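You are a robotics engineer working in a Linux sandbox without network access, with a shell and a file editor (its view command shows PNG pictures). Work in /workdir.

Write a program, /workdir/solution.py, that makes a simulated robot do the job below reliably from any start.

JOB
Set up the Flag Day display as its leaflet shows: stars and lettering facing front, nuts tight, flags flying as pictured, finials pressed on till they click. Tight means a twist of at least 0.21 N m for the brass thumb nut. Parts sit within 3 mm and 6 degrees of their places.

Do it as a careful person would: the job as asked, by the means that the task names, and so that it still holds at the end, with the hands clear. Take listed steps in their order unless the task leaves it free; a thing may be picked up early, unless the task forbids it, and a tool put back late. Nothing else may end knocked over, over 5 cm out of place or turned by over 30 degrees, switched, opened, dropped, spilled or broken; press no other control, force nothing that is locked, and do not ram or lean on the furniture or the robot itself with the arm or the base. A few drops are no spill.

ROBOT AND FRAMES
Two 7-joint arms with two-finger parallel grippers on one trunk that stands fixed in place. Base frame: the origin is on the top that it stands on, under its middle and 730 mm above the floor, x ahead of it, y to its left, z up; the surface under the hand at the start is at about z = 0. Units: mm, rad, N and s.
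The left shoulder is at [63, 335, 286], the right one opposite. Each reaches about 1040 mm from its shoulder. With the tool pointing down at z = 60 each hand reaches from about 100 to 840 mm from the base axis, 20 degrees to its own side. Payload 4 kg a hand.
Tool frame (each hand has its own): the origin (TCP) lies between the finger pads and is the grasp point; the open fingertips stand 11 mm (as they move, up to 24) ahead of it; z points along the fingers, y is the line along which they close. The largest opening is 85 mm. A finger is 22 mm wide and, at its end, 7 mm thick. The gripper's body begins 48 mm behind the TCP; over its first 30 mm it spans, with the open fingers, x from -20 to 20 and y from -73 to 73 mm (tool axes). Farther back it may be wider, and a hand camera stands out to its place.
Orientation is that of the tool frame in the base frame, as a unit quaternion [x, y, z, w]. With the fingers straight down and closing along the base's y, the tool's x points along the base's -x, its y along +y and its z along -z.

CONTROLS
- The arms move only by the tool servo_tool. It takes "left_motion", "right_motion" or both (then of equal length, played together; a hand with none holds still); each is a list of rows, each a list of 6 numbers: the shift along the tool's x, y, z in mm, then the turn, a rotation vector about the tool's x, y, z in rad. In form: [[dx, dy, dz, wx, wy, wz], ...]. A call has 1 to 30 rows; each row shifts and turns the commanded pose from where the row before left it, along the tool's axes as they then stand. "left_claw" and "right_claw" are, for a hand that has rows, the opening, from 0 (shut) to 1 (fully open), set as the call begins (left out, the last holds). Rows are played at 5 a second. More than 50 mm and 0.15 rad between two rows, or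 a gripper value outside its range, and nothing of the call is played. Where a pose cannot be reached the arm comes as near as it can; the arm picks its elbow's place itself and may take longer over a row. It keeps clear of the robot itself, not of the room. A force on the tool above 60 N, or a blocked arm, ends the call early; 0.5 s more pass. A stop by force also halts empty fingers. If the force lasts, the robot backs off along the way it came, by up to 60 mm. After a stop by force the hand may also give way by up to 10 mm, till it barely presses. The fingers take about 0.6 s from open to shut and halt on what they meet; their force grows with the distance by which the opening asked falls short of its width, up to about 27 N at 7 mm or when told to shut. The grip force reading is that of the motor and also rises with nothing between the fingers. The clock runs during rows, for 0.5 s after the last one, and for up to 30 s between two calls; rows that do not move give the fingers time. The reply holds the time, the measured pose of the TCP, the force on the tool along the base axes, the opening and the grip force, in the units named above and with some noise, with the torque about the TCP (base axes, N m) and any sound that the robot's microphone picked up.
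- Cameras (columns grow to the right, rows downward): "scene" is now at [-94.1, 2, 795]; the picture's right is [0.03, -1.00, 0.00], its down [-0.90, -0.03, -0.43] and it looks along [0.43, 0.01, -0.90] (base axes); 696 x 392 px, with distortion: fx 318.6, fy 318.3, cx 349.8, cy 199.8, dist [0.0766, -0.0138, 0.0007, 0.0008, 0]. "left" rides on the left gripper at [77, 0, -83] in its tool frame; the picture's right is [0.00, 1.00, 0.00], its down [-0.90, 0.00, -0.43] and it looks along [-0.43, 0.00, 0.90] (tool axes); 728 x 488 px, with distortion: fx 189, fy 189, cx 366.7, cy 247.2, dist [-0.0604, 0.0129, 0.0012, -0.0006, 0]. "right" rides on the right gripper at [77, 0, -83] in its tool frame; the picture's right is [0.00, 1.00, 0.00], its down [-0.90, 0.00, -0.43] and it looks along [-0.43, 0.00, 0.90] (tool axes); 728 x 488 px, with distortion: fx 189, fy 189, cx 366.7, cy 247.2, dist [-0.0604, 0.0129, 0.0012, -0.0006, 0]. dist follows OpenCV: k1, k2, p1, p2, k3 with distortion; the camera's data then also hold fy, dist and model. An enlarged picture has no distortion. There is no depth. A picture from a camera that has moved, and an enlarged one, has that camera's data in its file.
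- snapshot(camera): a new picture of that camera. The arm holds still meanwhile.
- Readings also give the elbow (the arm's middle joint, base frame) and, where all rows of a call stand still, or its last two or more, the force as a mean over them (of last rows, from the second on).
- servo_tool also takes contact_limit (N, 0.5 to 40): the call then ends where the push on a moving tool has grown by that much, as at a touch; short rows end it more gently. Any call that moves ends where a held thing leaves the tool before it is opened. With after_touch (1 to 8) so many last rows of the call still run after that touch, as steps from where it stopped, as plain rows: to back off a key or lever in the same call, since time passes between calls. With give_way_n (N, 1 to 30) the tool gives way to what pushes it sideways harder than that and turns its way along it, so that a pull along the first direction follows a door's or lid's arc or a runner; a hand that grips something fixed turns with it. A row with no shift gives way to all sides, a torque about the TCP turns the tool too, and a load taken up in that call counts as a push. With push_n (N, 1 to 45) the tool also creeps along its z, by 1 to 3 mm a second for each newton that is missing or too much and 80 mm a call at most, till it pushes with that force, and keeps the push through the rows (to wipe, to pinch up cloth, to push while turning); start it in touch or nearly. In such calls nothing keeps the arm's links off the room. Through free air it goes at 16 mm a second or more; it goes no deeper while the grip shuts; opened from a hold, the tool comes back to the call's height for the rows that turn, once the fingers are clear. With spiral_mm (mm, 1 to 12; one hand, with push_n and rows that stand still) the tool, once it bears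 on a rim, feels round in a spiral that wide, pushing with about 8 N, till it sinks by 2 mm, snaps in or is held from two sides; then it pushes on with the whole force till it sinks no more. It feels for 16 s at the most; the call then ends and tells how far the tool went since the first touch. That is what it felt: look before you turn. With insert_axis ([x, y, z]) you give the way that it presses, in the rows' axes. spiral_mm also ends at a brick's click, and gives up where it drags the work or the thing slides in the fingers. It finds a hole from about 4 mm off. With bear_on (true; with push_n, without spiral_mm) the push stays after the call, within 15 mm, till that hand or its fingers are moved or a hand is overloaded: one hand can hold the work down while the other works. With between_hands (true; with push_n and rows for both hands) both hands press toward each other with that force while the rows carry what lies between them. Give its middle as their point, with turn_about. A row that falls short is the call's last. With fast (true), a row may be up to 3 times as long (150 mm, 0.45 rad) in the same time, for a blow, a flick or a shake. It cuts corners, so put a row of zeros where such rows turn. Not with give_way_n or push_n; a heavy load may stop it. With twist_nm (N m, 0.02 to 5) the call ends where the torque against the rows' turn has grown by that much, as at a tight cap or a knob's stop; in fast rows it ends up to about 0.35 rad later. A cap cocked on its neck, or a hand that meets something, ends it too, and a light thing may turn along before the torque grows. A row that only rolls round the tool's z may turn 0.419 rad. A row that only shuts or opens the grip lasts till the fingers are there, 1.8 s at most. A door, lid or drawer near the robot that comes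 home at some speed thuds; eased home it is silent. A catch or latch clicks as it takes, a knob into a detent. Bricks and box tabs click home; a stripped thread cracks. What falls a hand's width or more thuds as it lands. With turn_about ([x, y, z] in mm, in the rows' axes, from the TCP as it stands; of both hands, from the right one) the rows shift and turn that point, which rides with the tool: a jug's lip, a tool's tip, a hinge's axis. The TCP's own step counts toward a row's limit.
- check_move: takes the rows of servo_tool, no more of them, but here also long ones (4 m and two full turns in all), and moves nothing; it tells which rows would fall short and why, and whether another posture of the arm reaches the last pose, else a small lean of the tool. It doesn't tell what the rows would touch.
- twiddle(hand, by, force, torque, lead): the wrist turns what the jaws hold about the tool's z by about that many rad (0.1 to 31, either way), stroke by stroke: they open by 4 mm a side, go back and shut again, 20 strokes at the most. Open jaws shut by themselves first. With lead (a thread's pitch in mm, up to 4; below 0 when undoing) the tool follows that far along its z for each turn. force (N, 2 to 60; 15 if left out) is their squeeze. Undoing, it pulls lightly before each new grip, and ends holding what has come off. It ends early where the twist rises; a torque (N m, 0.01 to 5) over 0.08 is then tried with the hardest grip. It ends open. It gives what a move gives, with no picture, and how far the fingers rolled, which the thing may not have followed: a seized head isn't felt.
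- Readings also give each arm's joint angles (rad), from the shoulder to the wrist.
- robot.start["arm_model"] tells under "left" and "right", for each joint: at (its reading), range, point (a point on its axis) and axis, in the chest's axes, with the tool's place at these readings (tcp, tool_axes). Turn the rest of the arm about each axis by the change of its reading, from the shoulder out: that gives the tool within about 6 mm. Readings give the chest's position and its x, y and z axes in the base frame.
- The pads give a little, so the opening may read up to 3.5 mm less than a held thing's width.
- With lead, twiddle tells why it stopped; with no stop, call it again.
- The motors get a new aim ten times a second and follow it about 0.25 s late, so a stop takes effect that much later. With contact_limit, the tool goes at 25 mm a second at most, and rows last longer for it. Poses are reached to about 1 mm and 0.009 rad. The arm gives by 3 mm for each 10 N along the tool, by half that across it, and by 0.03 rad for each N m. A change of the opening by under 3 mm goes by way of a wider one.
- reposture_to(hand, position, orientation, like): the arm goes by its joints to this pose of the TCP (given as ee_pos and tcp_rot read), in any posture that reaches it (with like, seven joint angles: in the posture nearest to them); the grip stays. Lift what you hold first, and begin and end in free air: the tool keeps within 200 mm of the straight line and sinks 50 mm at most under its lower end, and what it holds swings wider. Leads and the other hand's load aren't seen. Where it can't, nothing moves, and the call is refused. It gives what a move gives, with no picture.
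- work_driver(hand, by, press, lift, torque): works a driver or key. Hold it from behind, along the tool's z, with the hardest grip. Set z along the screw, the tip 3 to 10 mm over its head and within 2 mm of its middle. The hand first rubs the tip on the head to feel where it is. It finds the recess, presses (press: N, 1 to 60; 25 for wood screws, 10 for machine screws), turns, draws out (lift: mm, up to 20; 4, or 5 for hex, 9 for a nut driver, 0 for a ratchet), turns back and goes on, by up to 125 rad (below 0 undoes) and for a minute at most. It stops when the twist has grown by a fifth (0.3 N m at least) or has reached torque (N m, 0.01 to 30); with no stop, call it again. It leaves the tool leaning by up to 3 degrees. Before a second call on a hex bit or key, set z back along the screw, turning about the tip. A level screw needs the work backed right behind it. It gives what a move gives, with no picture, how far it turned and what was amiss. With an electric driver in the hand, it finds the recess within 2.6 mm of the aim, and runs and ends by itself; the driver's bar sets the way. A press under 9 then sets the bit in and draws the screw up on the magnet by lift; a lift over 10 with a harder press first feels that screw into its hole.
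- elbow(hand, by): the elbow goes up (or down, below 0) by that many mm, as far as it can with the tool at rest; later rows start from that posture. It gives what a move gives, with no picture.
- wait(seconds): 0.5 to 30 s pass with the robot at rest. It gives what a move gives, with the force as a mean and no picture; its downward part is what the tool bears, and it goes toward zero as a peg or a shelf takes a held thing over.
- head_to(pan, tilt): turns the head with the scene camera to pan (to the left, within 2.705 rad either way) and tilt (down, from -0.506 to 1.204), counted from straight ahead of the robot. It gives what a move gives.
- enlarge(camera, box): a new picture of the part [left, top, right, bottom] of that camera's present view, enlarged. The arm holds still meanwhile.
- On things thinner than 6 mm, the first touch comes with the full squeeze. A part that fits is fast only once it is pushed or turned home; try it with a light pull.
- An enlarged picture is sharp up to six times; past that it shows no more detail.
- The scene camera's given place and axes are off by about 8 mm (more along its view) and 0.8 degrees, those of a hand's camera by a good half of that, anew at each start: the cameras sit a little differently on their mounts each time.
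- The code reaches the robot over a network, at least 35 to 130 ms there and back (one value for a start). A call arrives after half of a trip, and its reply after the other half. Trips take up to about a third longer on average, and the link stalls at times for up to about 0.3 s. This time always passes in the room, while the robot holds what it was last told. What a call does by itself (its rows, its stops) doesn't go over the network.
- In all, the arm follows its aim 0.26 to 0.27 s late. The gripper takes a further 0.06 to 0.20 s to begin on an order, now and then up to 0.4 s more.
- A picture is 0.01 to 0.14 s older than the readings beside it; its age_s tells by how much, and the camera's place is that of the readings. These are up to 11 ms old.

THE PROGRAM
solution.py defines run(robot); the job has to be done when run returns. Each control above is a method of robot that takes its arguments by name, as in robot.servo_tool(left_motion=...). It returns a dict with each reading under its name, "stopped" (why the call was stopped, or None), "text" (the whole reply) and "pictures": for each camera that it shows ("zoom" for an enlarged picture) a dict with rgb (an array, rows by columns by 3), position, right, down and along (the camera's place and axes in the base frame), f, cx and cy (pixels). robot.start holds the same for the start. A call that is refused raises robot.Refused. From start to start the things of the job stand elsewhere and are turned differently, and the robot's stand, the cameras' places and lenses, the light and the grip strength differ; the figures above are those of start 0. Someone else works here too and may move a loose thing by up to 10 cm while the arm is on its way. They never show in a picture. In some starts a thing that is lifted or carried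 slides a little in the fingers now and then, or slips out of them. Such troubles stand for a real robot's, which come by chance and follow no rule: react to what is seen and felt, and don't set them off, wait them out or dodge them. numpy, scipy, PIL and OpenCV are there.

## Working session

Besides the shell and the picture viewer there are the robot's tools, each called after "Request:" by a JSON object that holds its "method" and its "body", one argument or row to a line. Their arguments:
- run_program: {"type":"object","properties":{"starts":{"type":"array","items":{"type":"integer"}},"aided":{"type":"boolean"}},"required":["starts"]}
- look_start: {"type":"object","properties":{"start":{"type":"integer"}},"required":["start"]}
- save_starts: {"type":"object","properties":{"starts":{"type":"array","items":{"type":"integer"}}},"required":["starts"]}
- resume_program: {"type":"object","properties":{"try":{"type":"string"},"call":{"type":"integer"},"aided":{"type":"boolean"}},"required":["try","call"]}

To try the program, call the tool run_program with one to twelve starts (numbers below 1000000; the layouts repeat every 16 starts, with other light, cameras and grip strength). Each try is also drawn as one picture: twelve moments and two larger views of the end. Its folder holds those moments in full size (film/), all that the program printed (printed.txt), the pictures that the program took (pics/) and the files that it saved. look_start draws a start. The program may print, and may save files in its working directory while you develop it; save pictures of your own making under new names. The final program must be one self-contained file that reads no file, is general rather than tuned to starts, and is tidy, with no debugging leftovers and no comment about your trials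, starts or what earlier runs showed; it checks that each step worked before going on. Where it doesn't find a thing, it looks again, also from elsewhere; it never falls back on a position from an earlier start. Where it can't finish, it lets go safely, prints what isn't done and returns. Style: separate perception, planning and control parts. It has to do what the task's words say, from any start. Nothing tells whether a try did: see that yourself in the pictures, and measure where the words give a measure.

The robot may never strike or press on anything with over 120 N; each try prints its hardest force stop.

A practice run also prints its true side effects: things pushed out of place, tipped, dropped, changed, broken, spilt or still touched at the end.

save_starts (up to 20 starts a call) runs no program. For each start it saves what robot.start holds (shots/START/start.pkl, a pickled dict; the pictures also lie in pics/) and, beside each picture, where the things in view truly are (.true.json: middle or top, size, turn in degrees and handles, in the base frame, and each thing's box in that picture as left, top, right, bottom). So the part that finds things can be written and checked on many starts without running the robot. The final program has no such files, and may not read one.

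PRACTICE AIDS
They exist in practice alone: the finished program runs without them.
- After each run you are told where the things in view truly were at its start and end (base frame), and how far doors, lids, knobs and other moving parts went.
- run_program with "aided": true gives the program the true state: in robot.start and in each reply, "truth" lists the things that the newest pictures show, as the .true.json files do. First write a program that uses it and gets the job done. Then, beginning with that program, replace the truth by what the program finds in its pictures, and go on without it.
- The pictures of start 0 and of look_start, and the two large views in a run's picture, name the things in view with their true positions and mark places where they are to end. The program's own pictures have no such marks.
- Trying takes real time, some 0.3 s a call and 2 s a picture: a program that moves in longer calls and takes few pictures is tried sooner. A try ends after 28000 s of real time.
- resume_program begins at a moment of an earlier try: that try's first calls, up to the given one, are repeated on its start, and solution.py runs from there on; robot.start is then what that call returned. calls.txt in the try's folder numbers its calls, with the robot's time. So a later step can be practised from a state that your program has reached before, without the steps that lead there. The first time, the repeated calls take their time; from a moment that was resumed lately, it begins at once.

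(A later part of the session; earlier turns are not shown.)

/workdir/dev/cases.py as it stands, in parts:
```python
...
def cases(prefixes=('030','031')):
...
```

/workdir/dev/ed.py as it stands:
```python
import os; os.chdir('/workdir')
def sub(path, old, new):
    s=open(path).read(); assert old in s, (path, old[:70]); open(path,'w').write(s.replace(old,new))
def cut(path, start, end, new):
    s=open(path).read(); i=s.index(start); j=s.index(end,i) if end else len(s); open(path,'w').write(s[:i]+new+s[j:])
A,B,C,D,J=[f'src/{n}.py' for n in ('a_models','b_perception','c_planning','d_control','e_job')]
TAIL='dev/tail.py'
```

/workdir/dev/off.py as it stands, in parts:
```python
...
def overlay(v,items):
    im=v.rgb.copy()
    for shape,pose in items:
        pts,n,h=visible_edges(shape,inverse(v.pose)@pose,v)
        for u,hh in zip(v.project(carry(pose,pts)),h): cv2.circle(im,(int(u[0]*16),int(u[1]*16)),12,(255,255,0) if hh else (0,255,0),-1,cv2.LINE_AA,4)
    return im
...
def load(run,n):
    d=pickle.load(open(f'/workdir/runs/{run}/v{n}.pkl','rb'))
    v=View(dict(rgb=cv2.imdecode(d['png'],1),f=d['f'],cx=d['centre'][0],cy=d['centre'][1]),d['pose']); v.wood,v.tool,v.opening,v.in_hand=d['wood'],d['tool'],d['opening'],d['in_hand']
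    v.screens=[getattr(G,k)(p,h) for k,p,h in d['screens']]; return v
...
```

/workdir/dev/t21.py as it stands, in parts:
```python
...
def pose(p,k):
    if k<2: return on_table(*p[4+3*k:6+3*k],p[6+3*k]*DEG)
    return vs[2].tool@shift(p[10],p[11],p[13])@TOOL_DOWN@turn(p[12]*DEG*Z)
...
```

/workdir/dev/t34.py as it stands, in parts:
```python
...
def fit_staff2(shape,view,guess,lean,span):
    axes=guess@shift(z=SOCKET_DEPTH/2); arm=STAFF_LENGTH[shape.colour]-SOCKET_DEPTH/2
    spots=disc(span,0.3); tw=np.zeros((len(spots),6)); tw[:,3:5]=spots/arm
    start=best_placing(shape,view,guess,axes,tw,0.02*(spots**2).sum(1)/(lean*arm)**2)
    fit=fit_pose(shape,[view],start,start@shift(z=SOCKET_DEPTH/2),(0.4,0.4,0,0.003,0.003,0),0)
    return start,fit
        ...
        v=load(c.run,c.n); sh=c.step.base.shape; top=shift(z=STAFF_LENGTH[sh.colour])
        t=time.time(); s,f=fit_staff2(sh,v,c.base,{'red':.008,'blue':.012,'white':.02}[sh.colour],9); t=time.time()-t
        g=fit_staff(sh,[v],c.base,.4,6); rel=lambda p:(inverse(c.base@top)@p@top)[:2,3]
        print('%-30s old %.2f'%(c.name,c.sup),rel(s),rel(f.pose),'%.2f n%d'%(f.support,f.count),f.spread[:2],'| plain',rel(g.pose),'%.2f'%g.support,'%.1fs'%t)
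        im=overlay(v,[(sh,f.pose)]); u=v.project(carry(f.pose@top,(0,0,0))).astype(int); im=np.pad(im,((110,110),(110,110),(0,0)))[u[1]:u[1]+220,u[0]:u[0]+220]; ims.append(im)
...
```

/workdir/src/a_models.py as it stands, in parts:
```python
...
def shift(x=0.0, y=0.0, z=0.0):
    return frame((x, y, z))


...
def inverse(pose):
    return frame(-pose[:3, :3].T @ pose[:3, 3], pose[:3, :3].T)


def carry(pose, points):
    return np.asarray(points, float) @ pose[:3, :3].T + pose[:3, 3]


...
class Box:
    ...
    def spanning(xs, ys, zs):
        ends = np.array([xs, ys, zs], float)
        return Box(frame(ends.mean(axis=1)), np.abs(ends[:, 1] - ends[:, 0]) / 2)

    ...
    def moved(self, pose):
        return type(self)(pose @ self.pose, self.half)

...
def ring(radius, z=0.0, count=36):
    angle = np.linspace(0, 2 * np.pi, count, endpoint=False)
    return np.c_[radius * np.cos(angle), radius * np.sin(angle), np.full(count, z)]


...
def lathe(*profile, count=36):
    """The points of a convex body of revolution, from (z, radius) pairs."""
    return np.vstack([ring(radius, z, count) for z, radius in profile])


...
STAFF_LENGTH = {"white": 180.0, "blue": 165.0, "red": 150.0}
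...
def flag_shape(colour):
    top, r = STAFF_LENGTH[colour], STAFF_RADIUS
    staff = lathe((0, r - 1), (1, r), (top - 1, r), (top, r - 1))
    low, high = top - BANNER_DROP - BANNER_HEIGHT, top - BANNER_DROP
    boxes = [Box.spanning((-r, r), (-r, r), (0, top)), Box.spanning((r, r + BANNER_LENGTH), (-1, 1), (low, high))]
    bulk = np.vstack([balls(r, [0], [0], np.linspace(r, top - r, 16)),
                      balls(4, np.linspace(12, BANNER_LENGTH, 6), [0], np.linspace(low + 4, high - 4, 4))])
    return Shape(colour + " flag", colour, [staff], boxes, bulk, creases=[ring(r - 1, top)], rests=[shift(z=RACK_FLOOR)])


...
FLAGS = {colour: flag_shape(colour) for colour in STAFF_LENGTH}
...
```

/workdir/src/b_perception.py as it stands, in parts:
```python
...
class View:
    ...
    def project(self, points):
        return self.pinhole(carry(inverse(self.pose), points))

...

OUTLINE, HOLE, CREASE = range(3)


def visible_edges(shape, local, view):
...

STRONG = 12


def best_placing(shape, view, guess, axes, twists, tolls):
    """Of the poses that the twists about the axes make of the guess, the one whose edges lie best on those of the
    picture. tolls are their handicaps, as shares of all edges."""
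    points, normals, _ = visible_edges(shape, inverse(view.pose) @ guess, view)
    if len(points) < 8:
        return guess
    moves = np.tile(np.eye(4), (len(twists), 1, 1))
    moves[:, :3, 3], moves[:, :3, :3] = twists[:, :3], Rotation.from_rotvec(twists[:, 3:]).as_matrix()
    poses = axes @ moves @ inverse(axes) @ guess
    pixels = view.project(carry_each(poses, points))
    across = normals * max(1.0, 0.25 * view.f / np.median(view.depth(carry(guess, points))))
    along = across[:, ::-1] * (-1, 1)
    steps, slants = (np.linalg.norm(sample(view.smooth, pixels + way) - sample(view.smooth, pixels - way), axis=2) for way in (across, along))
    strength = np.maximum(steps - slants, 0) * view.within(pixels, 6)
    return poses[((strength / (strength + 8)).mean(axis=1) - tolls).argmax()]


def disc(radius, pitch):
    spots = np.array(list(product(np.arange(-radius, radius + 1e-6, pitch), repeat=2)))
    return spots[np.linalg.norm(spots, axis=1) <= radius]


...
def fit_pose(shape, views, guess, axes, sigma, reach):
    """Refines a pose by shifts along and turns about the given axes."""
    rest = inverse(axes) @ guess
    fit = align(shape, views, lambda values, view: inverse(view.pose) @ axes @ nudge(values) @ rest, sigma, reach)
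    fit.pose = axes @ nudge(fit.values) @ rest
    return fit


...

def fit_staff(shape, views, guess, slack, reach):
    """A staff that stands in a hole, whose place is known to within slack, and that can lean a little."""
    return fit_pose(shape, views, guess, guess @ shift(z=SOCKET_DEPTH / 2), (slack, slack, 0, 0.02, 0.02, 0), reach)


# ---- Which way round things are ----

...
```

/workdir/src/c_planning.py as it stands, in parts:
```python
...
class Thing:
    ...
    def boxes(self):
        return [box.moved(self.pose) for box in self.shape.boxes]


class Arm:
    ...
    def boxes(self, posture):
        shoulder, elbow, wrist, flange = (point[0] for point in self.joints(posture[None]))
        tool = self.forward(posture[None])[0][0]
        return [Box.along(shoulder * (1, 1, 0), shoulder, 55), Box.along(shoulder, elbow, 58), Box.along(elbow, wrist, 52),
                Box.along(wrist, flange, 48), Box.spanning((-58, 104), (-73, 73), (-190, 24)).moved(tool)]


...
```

View /tmp/a.png

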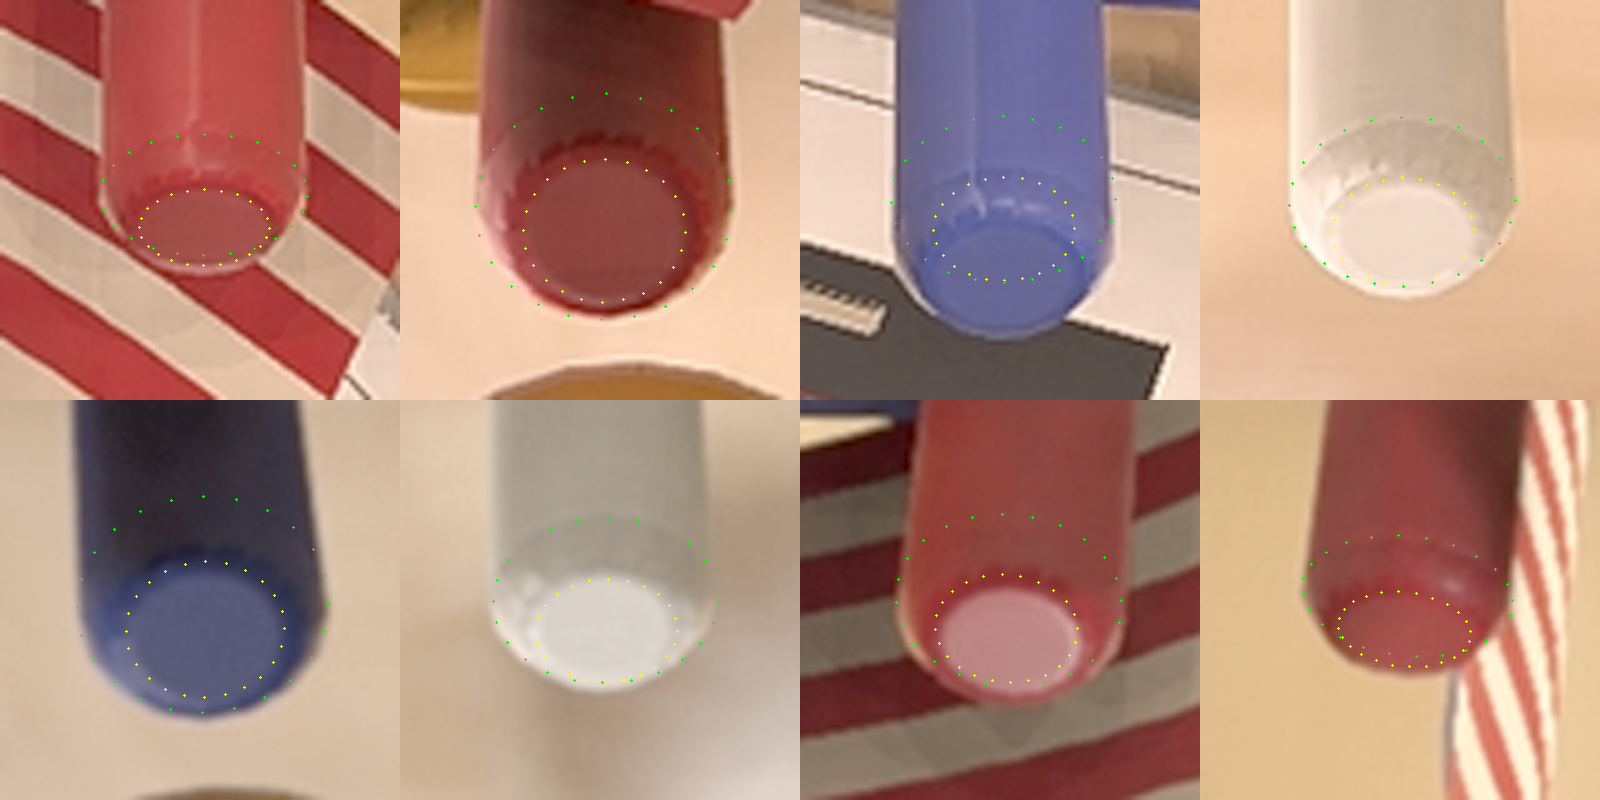

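```bash
cd /workdir/dev && python3 - <<'EOF'
from ed import *
sub(A,"staff = lathe((0, r - 1), (1, r), (top - 1, r), (top, r - 1))","staff = lathe((0, 2.45), (0.4, 3.2), (1.5, r), (top - 1.5, r), (top - 0.4, 3.2), (top, 2.45))")
sub(A,"creases=[ring(r - 1, top)]","creases=[ring(2.45, top)]")
EOF
grep -n -A22 "plan finial of the left blue" ../runs/030_start1/log.txt | grep '\*' | cut -c1-200; grep -E "^\* (flag|base)" ../runs/030_start1/log.txt | tail -22 | cut -c1-180
```

```text
544:* plan finial of the left blue flag right 0.12 <-6.30 0.00 28.85 | 180.00 15.00 180.00>
550-* pick finial of the left blue flag <200.99 -107.52 0.00 | 0.00 0.00 -120.00> fit[sup 0.98/0.94 n 93 v [ 0.42 -0.38  0.  ] mr [0. 0. 0.] sd [0.04 0.05 0.  ]] @o050
558-* in hand fit[sup 0.92/0.86 n 128 v [ 0.76  0.3  -0.39] mr [-4.8 27.7  0.2] sd [0.69 0.03 0.54]] @o051
560-* base fit[sup 0.95/0.88 n 99 v [ 0.46 -0.02  0.  ] mr [20.3  3.4  0. ] sd [0.07 0.39 0.  ]] @o052
564-* enter [0.0, 0.0] <-0.27 0.33 4.83 | -0.09 -0.05 -0.06>
566-* pressed 11.00 <0.00 0.49 -0.15 | 0.14 -0.28 -0.08>
* base fit[sup 0.99/0.89 n 163 v [-0.92 -0.22  0.  ] mr [ 0.   0.  -1.2] sd [0.09 0.04 0.  ]] @o032
* flag fit[sup 0.93/0.86 n 124 v [-0.82 -0.09  0.  ] mr [10.  -1.7  0. ] sd [0.1  0.39 0.  ]] <-0.79 0.06 0.00 | 0.58 -0.09 -0.50> 1.00 @o033
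* base fit[sup 0.94/0.84 n 235 v [0.48 0.09 0.  ] mr [0.  0.  1.3] sd [0.05 0.03 0.  ]] @o036
* base fit[sup 0.96/0.92 n 231 v [-0.1  -0.14  0.  ] mr [0.  0.  0.4] sd [0.05 0.03 0.  ]] @o038
* flag fit[sup 0.85/0.69 n 50 v [-0.07  0.06  0.  ] mr [-16.3  -1.9   0. ] sd [0.08 0.39 0.  ]] <-0.05 -0.19 0.00 | -0.94 -0.09 1.00> 0.85 @o039
* base fit[sup 0.97/0.70 n 116 v [-0.04 -0.04  0.  ] mr [ 0.   0.  -2.6] sd [0.11 0.05 0.  ]] @o042
* flag fit[sup 0.97/0.95 n 131 v [-1.06 -0.57  0.  ] mr [10.2  4.4  0. ] sd [0.19 0.35 0.  ]] <-1.13 -0.42 0.00 | 0.58 0.25 0.00> 1.00 @o043
* base fit[sup 0.98/0.75 n 125 v [0.79 0.24 0.  ] mr [-5.6 -4.3  0. ] sd [0.12 0.38 0.  ]] @o046
* base fit[sup 0.83/0.68 n 38 v [0.22 0.03 0.  ] mr [-0.8 -0.2  0. ] sd [0.07 0.39 0.  ]] @o049
* base fit[sup 0.95/0.88 n 99 v [ 0.46 -0.02  0.  ] mr [20.3  3.4  0. ] sd [0.07 0.39 0.  ]] @o052
* base fit[sup 0.92/0.86 n 56 v [-0.04  0.01  0.  ] mr [-2.9  5.5  0. ] sd [0.08 0.39 0.  ]] @o055
* base fit[sup 0.99/0.97 n 96 v [-0.43 -0.    0.  ] mr [-1.8  4.5  0. ] sd [0.07 0.39 0.  ]] @o058
* flag fit[sup 0.99/0.98 n 106 v [-0.72 -0.38  0.  ] mr [-2.2  9.4  0. ] sd [0.2  0.36 0.  ]] <-0.86 -0.42 0.00 | -0.14 0.53 -1.00> 0.99 @o059
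* flag fit[sup 0.99/0.98 n 111 v [-0.1   0.13  0.  ] mr [-9.8 -7.9  0. ] sd [0.29 0.28 0.  ]] <0.01 -0.02 0.00 | -0.57 -0.44 1.00> 0.99 @o060
* flag fit[sup 0.95/0.89 n 104 v [-0.43 -0.07  0.  ] mr [12.8  4.6  0. ] sd [0.11 0.4  0.  ]] <-0.50 0.12 0.00 | 0.68 0.38 -9.50> 0.99 @o061
* flag fit[sup 0.99/0.98 n 106 v [ 0.13 -0.03  0.  ] mr [-16.4  -3.9   0. ] sd [0.16 0.37 0.  ]] <0.19 -0.28 0.00 | -0.95 -0.16 3.50> 0.94 @o062
* flag fit[sup 0.97/0.93 n 113 v [0.46 0.02 0.  ] mr [-6.4 -3.9  0. ] sd [0.07 0.4  0.  ]] <0.52 -0.08 0.00 | -0.37 -0.21 1.00> 0.93 @o063
* flag fit[sup 0.98/0.98 n 106 v [-0.19 -0.11  0.  ] mr [2.1 1.1 0. ] sd [0.21 0.35 0.  ]] <-0.20 -0.08 0.00 | 0.12 0.07 0.00> 0.99 @o064
* flag fit[sup 0.99/0.98 n 111 v [-0.08  0.11  0.  ] mr [-0.1  1.5  0. ] sd [0.3  0.28 0.  ]] <-0.10 0.11 0.00 | -0.00 0.09 -0.00> 0.99 @o065
* flag fit[sup 0.95/0.89 n 107 v [0.65 0.02 0.  ] mr [ 9.8 -5.9  0. ] sd [0.11 0.4  0.  ]] <0.74 0.17 0.00 | 0.56 -0.34 -0.00> 0.93 @o066
* flag fit[sup 0.98/0.96 n 105 v [0.   0.01 0.  ] mr [-9.6  2.   0. ] sd [0.16 0.37 0.  ]] <-0.03 -0.13 0.00 | -0.55 0.12 -0.00> 0.91 @o067
* flag fit[sup 0.97/0.95 n 116 v [-0.23  0.    0.  ] mr [-2.9  0.7  0. ] sd [0.07 0.4  0.  ]] <-0.24 -0.04 0.00 | -0.17 0.04 -0.00> 0.93 @o068
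```

```bash
cd /workdir/dev && python3 - <<'EOF'
from ed import *
sub(B,"""    return poses[((strength / (strength + 8)).mean(axis=1) - tolls).argmax()]""",
"""    weights = 1 / (3 + (normals @ normals.T > 0.85).sum(axis=1))      # a long straight edge tells no more than a short one
    return poses[(strength / (strength + 8) @ weights / weights.sum() - tolls).argmax()]""")
sub('dev/t34.py',"0.02*(spots**2).sum(1)/(lean*arm)**2","0.0015*(spots**2).sum(1)")
sub('dev/t34.py',"[sh.colour],9)","[sh.colour],10)")
EOF
python3 t34.py
```

```text
30/1:314 F left red flag       old 0.98 [-0.1 -1.7] [-0.03 -1.45] 0.93 n118 [0.1  0.28] | plain [-0.02 -1.47] 0.93 0.1s
30/1:332 F right red flag      old 0.83 [-0.1  1.6] [-0.23  1.67] 0.94 n45 [0.09 0.28] | plain [-0.24  1.66] 0.94 0.1s
30/1:350 F left blue flag      old 0.95 [ 0.5 -4.7] [ 0.39 -5.25] 0.99 n103 [0.06 0.3 ] | plain [ 0.39 -5.2 ] 0.99 0.1s
30/1:369 F right blue flag     old 0.92 [-0.4  0.1] [-0.41  0.18] 0.98 n57 [0.09 0.3 ] | plain [-0.4   0.18] 0.98 0.1s
30/1:387 F white flag          old 0.99 [-0.7 -0.2] [-0.71  0.16] 0.99 n96 [0.07 0.31] | plain [-0.71  0.17] 0.98 0.1s
30/5:378 F right red flag      old 0.90 [-0.4 -3.8] [-0.44 -3.59] 0.97 n59 [0.11 0.27] | plain [-0.41 -3.57] 0.98 0.1s
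30/5:397 F left blue flag      old 0.97 [ 0.2 -0.5] [ 0.29 -0.43] 0.97 n97 [0.07 0.3 ] | plain [ 0.27 -0.44] 0.97 0.1s
30/5:415 F right blue flag     old 0.87 [-0.4 -0.5] [-0.56 -0.45] 0.80 n48 [0.11 0.3 ] | plain [-0.56 -0.44] 0.80 0.1s
30/5:434 F white flag          old 0.97 [-0.7 -1.1] [-0.69 -0.98] 0.88 n102 [0.08 0.31] | plain [-0.66 -1.01] 0.94 0.1s
30/5:440 F white flag          old 0.96 [-0.7 -3.2] [-0.78 -3.4 ] 0.92 n89 [0.12 0.4 ] | plain [-0.62 -5.25] 0.96 0.1s
31/11:341 F right red flag     old 0.83 [0.2 1.9] [0.24 1.76] 0.97 n113 [0.07 0.28] | plain [0.21 1.71] 0.95 0.1s
31/11:347 F right red flag     old 0.84 [-0.1  1. ] [-0.03  0.99] 0.96 n107 [0.07 0.28] | plain [-0.04  0.98] 0.96 0.1s
31/11:401 F right red flag     old 0.84 [-0.1  1.9] [0.07 1.88] 0.96 n108 [0.07 0.28] | plain [0.06 1.86] 0.97 0.1s
31/11:407 F right red flag     old 0.85 [0.8 1.6] [0.51 1.72] 0.94 n104 [0.07 0.28] | plain [0.46 1.71] 0.95 0.1s
31/11:498 F right red flag     old 0.92 [-0.4  4.6] [-0.32  4.64] 0.93 n99 [0.28 0.1 ] | plain [-0.32  4.61] 0.93 0.1s
31/11:504 F right red flag     old 0.84 [-0.4  4. ] [-0.51  3.97] 0.91 n116 [0.28 0.07] | plain [-0.41  4.06] 0.82 0.1s
31/11:535 F right red flag     old 0.00 [1.1 1.3] [1.23 1.23] 0.94 n63 [0.12 0.28] | plain [1.22 1.22] 0.97 0.1s
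31/11:542 F right red flag     old 0.00 [0.2 3.4] [0.08 3.52] 0.98 n61 [0.12 0.28] | plain [0.78 1.05] 0.98 0.1s
31/11:660 F right red flag     old 0.34 [ 0.5 -0.5] [ 0.44 -0.79] 1.00 n60 [0.1  0.29] | plain [0.4  1.47] 0.98 0.1s
31/11:667 F right red flag     old 0.00 [ 1.7 -1.7] [ 1.71 -1.48] 0.97 n31 [0.24 0.39] | plain [0.76 2.02] 0.97 0.0s
```

View /tmp/a.png

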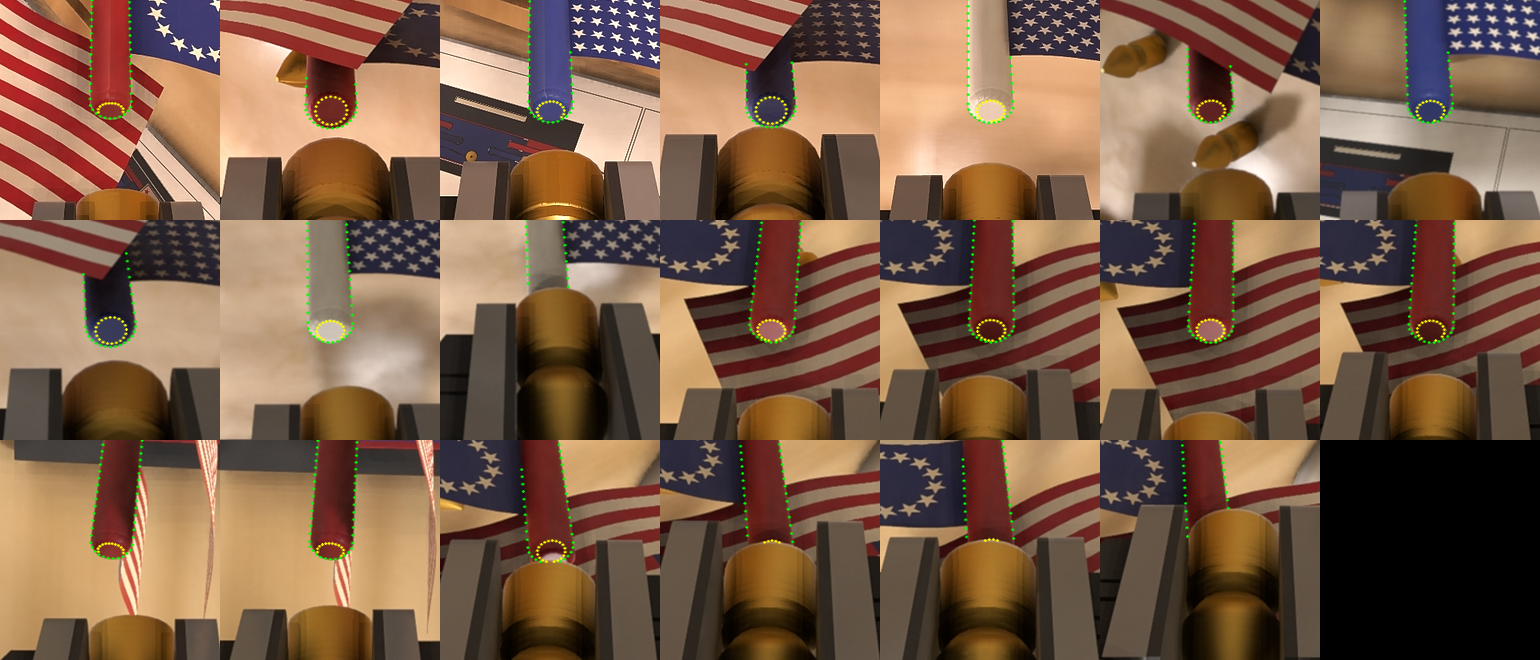

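```bash
cd /workdir/runs/031_start11 && awk '/^[0-9]+ /{n=$1} n>=339 && n<=512 && /^\*/{print n, $0}' log.txt | cut -c1-150 | head -70
```

```text
340 * in hand fit[sup 0.82/0.00 n 111 v [ 0.63 -0.19 -0.51] mr [-1.1 39.  -0.2] sd [0.77 0.05 0.54]] @o045
340 * firm fit[sup 0.83/0.00 n 112 v [-0.16 -0.16 -0.  ] mr [-3.4 13.8 -0.2] sd [0.16 0.04 0.1 ]]
341 * base fit[sup 0.83/0.57 n 85 v [0.35 0.11 0.  ] mr [-27.9  23.1   0. ] sd [0.08 0.39 0.  ]] @o046
343 * enter [0.0, 0.0] <-0.34 -0.16 9.73 | 0.06 -0.19 0.08>
344 * enter [0.57, 0.28] <0.65 0.28 9.78 | 0.06 -0.19 0.08>
346 * in hand fit[sup 0.81/0.00 n 112 v [ 0.17 -0.03 -0.06] mr [-1.9 12.3 -0.1] sd [0.48 0.04 0.32]] @o047
346 * firm fit[sup 0.83/0.00 n 115 v [ 0.07 -0.02 -0.  ] mr [-2.2  7.8 -0.1] sd [0.16 0.04 0.1 ]]
347 * base fit[sup 0.84/0.50 n 102 v [-0.23  0.06  0.  ] mr [ 2.4 -2.3  0. ] sd [0.08 0.39 0.  ]] @o048
349 * enter [0.0, 0.0] <-0.17 -0.56 9.71 | 0.03 0.11 -0.32>
350 * enter [0.28, 0.68] <0.31 0.51 9.80 | 0.03 0.11 -0.32>
352 * in hand fit[sup 0.81/0.00 n 112 v [ 0.24  0.04 -0.11] mr [ 4.3  6.6 -0. ] sd [0.48 0.04 0.32]] @o049
352 * firm fit[sup 0.79/0.00 n 110 v [ 0.08  0.04 -0.01] mr [ 3.6  3.  -0.1] sd [0.17 0.04 0.1 ]]
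353 * base fit[sup 0.87/0.50 n 106 v [0.03 0.03 0.  ] mr [4.3 2.8 0. ] sd [0.08 0.39 0.  ]] @o050
355 * enter [0.0, 0.0] <-0.21 -0.30 9.85 | 0.06 0.19 0.07>
356 * enter [0.3, 0.55] <-0.29 0.21 9.91 | 0.04 0.13 0.22>
357 * enter [1.06, 0.41] <1.38 0.93 9.71 | 0.06 0.19 0.07>
357 * setback while seating: the finial of the right red flag does not go in
360 * in hand fit[sup 0.70/0.00 n 97 v [ 0.14  0.02 -0.11] mr [ 0.6 -7.9  0. ] sd [0.8  0.05 0.53]] @o051
360 * firm fit[sup 0.71/0.00 n 98 v [ 0.01  0.03 -0.01] mr [ 1.1 -6.3  0. ] sd [0.18 0.05 0.1 ]]
361 * base fit[sup 0.82/0.57 n 90 v [0.33 0.06 0.  ] mr [-9.4 -2.7  0. ] sd [0.07 0.39 0.  ]] @o052
363 * enter [0.0, 0.0] <0.22 0.92 9.63 | 0.25 0.12 -0.04>
364 * enter [-0.11, -0.66] <0.03 0.35 9.63 | 0.25 0.12 -0.04>
366 * in hand fit[sup 0.83/0.00 n 114 v [ 0.14 -0.06 -0.12] mr [-2.4 12.  -0. ] sd [0.48 0.05 0.32]] @o053
366 * firm fit[sup 0.85/0.00 n 118 v [-0.03 -0.05 -0.01] mr [-2.9  6.2 -0.1] sd [0.17 0.04 0.1 ]]
367 * base fit[sup 0.85/0.50 n 104 v [-0.29  0.06  0.  ] mr [3.7 2.2 0. ] sd [0.07 0.39 0.  ]] @o054
369 * enter [0.0, 0.0] <1.10 -0.09 9.66 | -0.02 0.02 -0.13>
370 * enter [-0.75, 0.05] <0.00 -0.54 9.74 | -0.02 0.02 -0.13>
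372 * in hand fit[sup 0.78/0.00 n 107 v [ 0.18  0.04 -0.09] mr [ 2.2  2.5 -0. ] sd [0.49 0.05 0.32]] @o055
372 * firm fit[sup 0.78/0.00 n 109 v [ 0.08  0.04 -0.01] mr [ 2.3  2.9 -0. ] sd [0.17 0.04 0.1 ]]
373 * base fit[sup 0.88/0.62 n 107 v [-0.06  0.05  0.  ] mr [-1.2  0.2  0. ] sd [0.07 0.39 0.  ]] @o056
375 * enter [0.0, 0.0] <-0.66 -0.02 9.60 | 0.10 0.12 -0.13>
376 * enter [0.73, 0.01] <0.33 -0.00 9.67 | 0.10 0.12 -0.13>
377 * enter [0.35, 0.81] <1.01 0.93 9.77 | 0.10 0.12 -0.13>
377 * setback while seating: the finial of the right red flag does not go in
378 * setback while seating: the finial of the right red flag cannot be seated as it is held
378 * setback while seating: the finial of the right red flag cannot be seated as it is held
378 * SETBACK the finial of the right red flag cannot be seated
382 * in hand fit[sup 0.91/0.88 n 125 v [ 1.76 -0.08 -1.12] mr [ 1.3 28.5 -0.2] sd [0.79 0.05 0.52]] @o057
382 * firm fit[sup 0.94/0.93 n 130 v [ 0.11 -0.01 -0.03] mr [ 0.1 -3.7 -0. ] sd [0.17 0.04 0.1 ]]
389 * seen finial <247.60 -205.81 0.00 | 0.00 0.00 0.00> fit[sup 0.96/0.92 n 26 v [ 0.4  -1.08  0.  ] mr [0. 0. 0.] sd [0.2  0.32 0.  ]]
389 * seen finial <230.14 -78.87 0.00 | 0.00 0.00 0.00> fit[sup 0.94/0.60 n 29 v [0.12 0.14 0.  ] mr [0. 0. 0.] sd [0.25 0.29 0.  ]]
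389 * seen finial <187.88 -61.60 0.00 | 0.00 0.00 0.00> fit[sup 0.86/0.80 n 30 v [-0.4   0.17  0.  ] mr [0. 0. 0.] sd [0.28 0.26 0.  ]]
389 * seen finial <223.20 4.91 0.00 | 0.00 0.00 0.00> fit[sup 1.00/1.00 n 40 v [-0.35  0.61  0.  ] mr [0. 0. 0.] sd [0.27 0.31 0.  ]]
389 * plan finial of the right red flag left 0.41 <-12.30 0.00 28.85 | 180.00 15.00 180.00>
393 * pick finial of the right red flag <247.60 -205.81 0.00 | 0.00 0.00 90.00> fit[sup 0.95/0.79 n 87 v [ 0.23 -1.18  0.  ] mr [0. 0. 0.] sd [0.03 0.
400 * in hand fit[sup 0.79/0.00 n 111 v [ 0.33 -0.22 -0.38] mr [-7.5 28.3 -0.1] sd [0.79 0.06 0.5 ]] @o059
400 * firm fit[sup 0.80/0.00 n 112 v [-0.33 -0.19 -0.  ] mr [-8.8  9.4 -0.2] sd [0.19 0.05 0.1 ]]
401 * base fit[sup 0.84/0.50 n 84 v [0.13 0.03 0.  ] mr [-7.  -2.2  0. ] sd [0.07 0.39 0.  ]] @o060
403 * enter [0.0, 0.0] <-0.02 -0.58 9.63 | -0.32 0.11 0.26>
404 * enter [0.01, 0.69] <0.35 0.84 9.64 | -0.32 0.11 0.26>
406 * in hand fit[sup 0.80/0.00 n 112 v [ 0.33 -0.   -0.14] mr [ 3.5 21.5 -0.1] sd [0.51 0.05 0.31]] @o061
406 * firm fit[sup 0.83/0.00 n 116 v [ 0.03  0.   -0.  ] mr [ 2.8  8.4 -0.1] sd [0.19 0.05 0.1 ]]
407 * base fit[sup 0.85/0.50 n 93 v [0.19 0.02 0.  ] mr [4.3 2.8 0. ] sd [0.08 0.39 0.  ]] @o062
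409 * enter [0.0, 0.0] <-0.33 0.65 9.76 | 0.17 -0.21 -0.10>
410 * enter [0.36, -0.53] <0.60 -0.39 9.77 | 0.17 -0.21 -0.10>
412 * in hand fit[sup 0.84/0.00 n 117 v [ 0.28 -0.01 -0.12] mr [-0.7 11.6 -0.1] sd [0.52 0.05 0.31]] @o063
412 * firm fit[sup 0.84/0.00 n 118 v [ 0.07 -0.01 -0.01] mr [-1.1  5.1 -0.1] sd [0.19 0.05 0.1 ]]
413 * base fit[sup 0.88/0.50 n 108 v [-0.4   0.05  0.  ] mr [ 3.3 -2.1  0. ] sd [0.07 0.39 0.  ]] @o064
415 * enter [0.0, 0.0] <-0.71 -0.36 9.38 | 0.23 0.27 -0.10>
416 * enter [0.55, 0.38] <0.65 0.31 9.81 | 0.23 0.27 -0.10>
417 * enter [0.0, 0.54] <-0.26 1.00 9.74 | 0.23 0.27 -0.10>
417 * setback while seating: the finial of the right red flag does not go in
420 * in hand fit[sup 0.81/0.00 n 113 v [ 0.55 -0.05 -0.33] mr [ 0.5  6.2 -0.1] sd [0.79 0.06 0.48]] @o065
420 * firm fit[sup 0.80/0.00 n 112 v [ 0.   -0.03 -0.01] mr [ 0.3 -5.  -0.1] sd [0.2  0.05 0.1 ]]
421 * base fit[sup 0.81/0.50 n 82 v [0.22 0.04 0.  ] mr [-6.4 -2.4  0. ] sd [0.07 0.39 0.  ]] @o066
423 * enter [0.0, 0.0] <-0.29 -0.16 9.51 | 0.11 0.28 -0.05>
424 * enter [0.54, 0.28] <0.25 0.35 9.63 | 0.10 0.17 -0.01>
426 * in hand fit[sup 0.80/0.00 n 112 v [ 0.28  0.05 -0.16] mr [ 4.7 15.4 -0.1] sd [0.52 0.05 0.31]] @o067
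426 * firm fit[sup 0.79/0.00 n 111 v [ 0.02  0.06 -0.01] mr [ 4.9  8.4 -0.2] sd [0.2  0.05 0.1 ]]
427 * base fit[sup 0.88/0.77 n 88 v [0.25 0.   0.  ] mr [ 2.1 -0.6  0. ] sd [0.07 0.39 0.  ]] @o068
```

```bash
cd /workdir/dev && python3 - <<'EOF'
from ed import *
sub(B,"\n\nSTRONG = 12\n","")
sub(B,"OUTLINE, HOLE, CREASE = range(3)\n","OUTLINE, HOLE, CREASE = range(3)\nSTRONG = 12     # a step in colour that counts as an edge whatever the colours are\n")
cut(B,"def fit_staff(","# ---- Which way round",'''def fit_staff(shape, view, guess, pivot, lean):
    """A staff that stands in a hole, by its top. It may have swayed about that height, and leans by lean besides."""
    length, sways = STAFF_LENGTH[shape.colour], disc(10, 0.3)
    twists = np.c_[np.zeros((len(sways), 3)), sways / (length - pivot), np.zeros(len(sways))]
    start = best_placing(shape, view, guess, guess @ shift(z=pivot), twists, 0.0015 * (sways ** 2).sum(axis=1))
    return fit_pose(shape, [view], start, start @ shift(z=length), (0.6, 0.6, 0, lean, lean, 0), 0)


''')
EOF
cat > t36.py <<'EOF'
from cases import *
C=[c for c in cases() if c.kind=='pick' and c.step.shape in FLAGS.values()]
ims=[]
for c in C:
    v=load(c.run,c.n); sh=c.step.shape; top=shift(z=STAFF_LENGTH[sh.colour]); v.screens+= [sh.boxes[1].moved(c.pose), Box.spanning((-30,30),(-30,30),(-10,26)).moved(c.pose)]
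    f=fit_staff(sh,v,c.pose,-150,0.02); g=fit_pose(sh,[v],c.pose,c.pose@shift(z=15),(3,3,0,.02,.02,0),6); rel=lambda p:(inverse(c.pose@top)@p@top)[:2,3]
    print('%-26s old %.2f'%(c.name,c.sup),rel(f.pose),(inverse(c.pose)@f.pose)[:2,3],'%.2f n%d'%(f.support,f.count),'| plain',rel(g.pose),g.values[:2],'%.2f'%g.support)
    im=overlay(v,[(sh,f.pose)]); u=v.project(carry(f.pose@top,(0,0,0))).astype(int); im=np.pad(im,((110,110),(110,110),(0,0)))[u[1]:u[1]+160,u[0]+40:u[0]+180]; ims.append(im)
ims+=[ims[0]*0]*(-len(ims)%10)
cv2.imwrite('/tmp/a.png',np.vstack([np.hstack(ims[i:i+10]) for i in range(0,len(ims),10)])[:,:,::-1])
EOF
python3 t36.py
```

```text
30/1:200 white flag        old 0.99 [1.59 0.91] [1.39 0.88] 0.97 n76 | plain [1.58 0.91] [1.18 0.88] 0.97
30/1:220 right blue flag   old 0.72 [1.49 0.27] [ 1.56 -1.78] 0.93 n82 | plain [1.48 0.27] [ 1.56 -1.15] 0.95
30/1:240 left blue flag    old 0.89 [1.22 0.74] [1.27 0.84] 0.93 n69 | plain [1.22 0.74] [1.07 0.83] 0.93
30/1:261 right red flag    old 0.95 [1.   0.33] [ 1.56 -0.89] 0.97 n99 | plain [1.   0.33] [ 1.49 -0.48] 0.98
30/1:285 left red flag     old 1.00 [1.67 1.28] [2.34 1.12] 1.00 n99 | plain [1.66 1.28] [1.92 1.13] 1.00
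30/2:198 white flag        old 0.96 [0.03 0.7 ] [-0.49  0.74] 0.99 n79 | plain [-0.03  0.69] [-0.05  0.75] 1.00
30/2:218 right blue flag   old 0.60 [0.51 0.34] [ 0.59 -0.11] 0.93 n87 | plain [0.51 0.33] [ 0.58 -0.08] 0.91
30/2:238 left blue flag    old 0.91 [0.54 0.8 ] [0.57 0.63] 0.97 n75 | plain [0.54 0.8 ] [0.44 0.64] 0.97
30/4:200 white flag        old 0.99 [2.03 0.24] [1.84 0.49] 1.00 n77 | plain [2.03 0.24] [1.48 0.45] 1.00
30/4:220 right blue flag   old 0.70 [ 2.06 -0.36] [ 2.24 -3.91] 0.85 n69 | plain [ 2.07 -0.38] [ 2.15 -2.57] 0.84
30/4:241 left blue flag    old 0.91 [1.59 0.22] [2.79 0.07] 0.94 n84 | plain [1.61 0.22] [1.93 0.06] 0.93
30/4:261 left red flag     old 0.93 [ 1.01 -0.17] [ 1.65 -4.09] 0.96 n96 | plain [ 0.97 -5.33] [ 1.68 -4.  ] 0.86
30/5:269 white flag        old 0.96 [2.11 0.4 ] [ 1.46 -0.13] 1.00 n81 | plain [2.1  0.41] [ 1.27 -0.11] 1.00
30/5:290 right blue flag   old 0.65 [ 2.71 -1.23] [ 3.55 -6.25] 0.93 n76 | plain [ 2.72 -1.27] [ 3.23 -4.32] 0.92
30/5:310 left blue flag    old 0.75 [ 1.95 -0.29] [-0.26 -1.18] 1.00 n56 | plain [ 1.92 -0.29] [ 0.58 -1.07] 1.00
30/5:332 right red flag    old 0.92 [ 4.35 -0.93] [ 4.81 -4.16] 0.99 n99 | plain [ 4.35 -0.92] [ 4.67 -2.8 ] 0.96
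30/5:350 left red flag     old 0.85 [ 5.21 -1.45] [ 5.34 -2.56] 0.97 n101 | plain [ 5.19 -1.36] [ 5.26 -1.69] 0.93
31/11:217 white flag       old 0.96 [3.22 0.01] [1.82 0.08] 0.97 n78 | plain [3.22 0.01] [1.64 0.08] 0.97
31/11:237 right blue flag  old 0.75 [ 2.23 -0.29] [ 2.26 -1.52] 0.93 n75 | plain [ 2.23 -0.28] [ 2.21 -0.83] 0.93
31/11:259 left blue flag   old 0.88 [2.79 0.3 ] [0.88 0.34] 0.95 n73 | plain [2.78 0.3 ] [1.19 0.34] 0.95
31/11:280 left red flag    old 0.78 [ 1.39 -0.5 ] [ 1.05 -1.45] 0.76 n81 | plain [ 1.39 -0.5 ] [ 1.09 -1.07] 0.77
31/11:310 right red flag   old 0.88 [1.95 0.34] [1.93 0.7 ] 1.00 n33 | plain [1.95 0.34] [1.85 0.56] 1.00
31/35:215 white flag       old 1.00 [0.55 1.07] [-0.26  0.79] 1.00 n80 | plain [0.55 1.07] [-0.06  0.82] 1.00
31/35:235 right blue flag  old 0.67 [1.15 0.44] [0.96 0.02] 0.93 n100 | plain [1.15 0.44] [0.98 0.1 ] 0.93
31/35:253 left blue flag   old 0.92 [1.56 0.94] [2.31 0.53] 0.99 n91 | plain [1.55 0.94] [1.68 0.56] 0.98
31/35:286 right red flag   old 1.00 [2.31 0.57] [2.28 0.82] 1.00 n29 | plain [2.31 0.56] [1.98 0.71] 1.00
```

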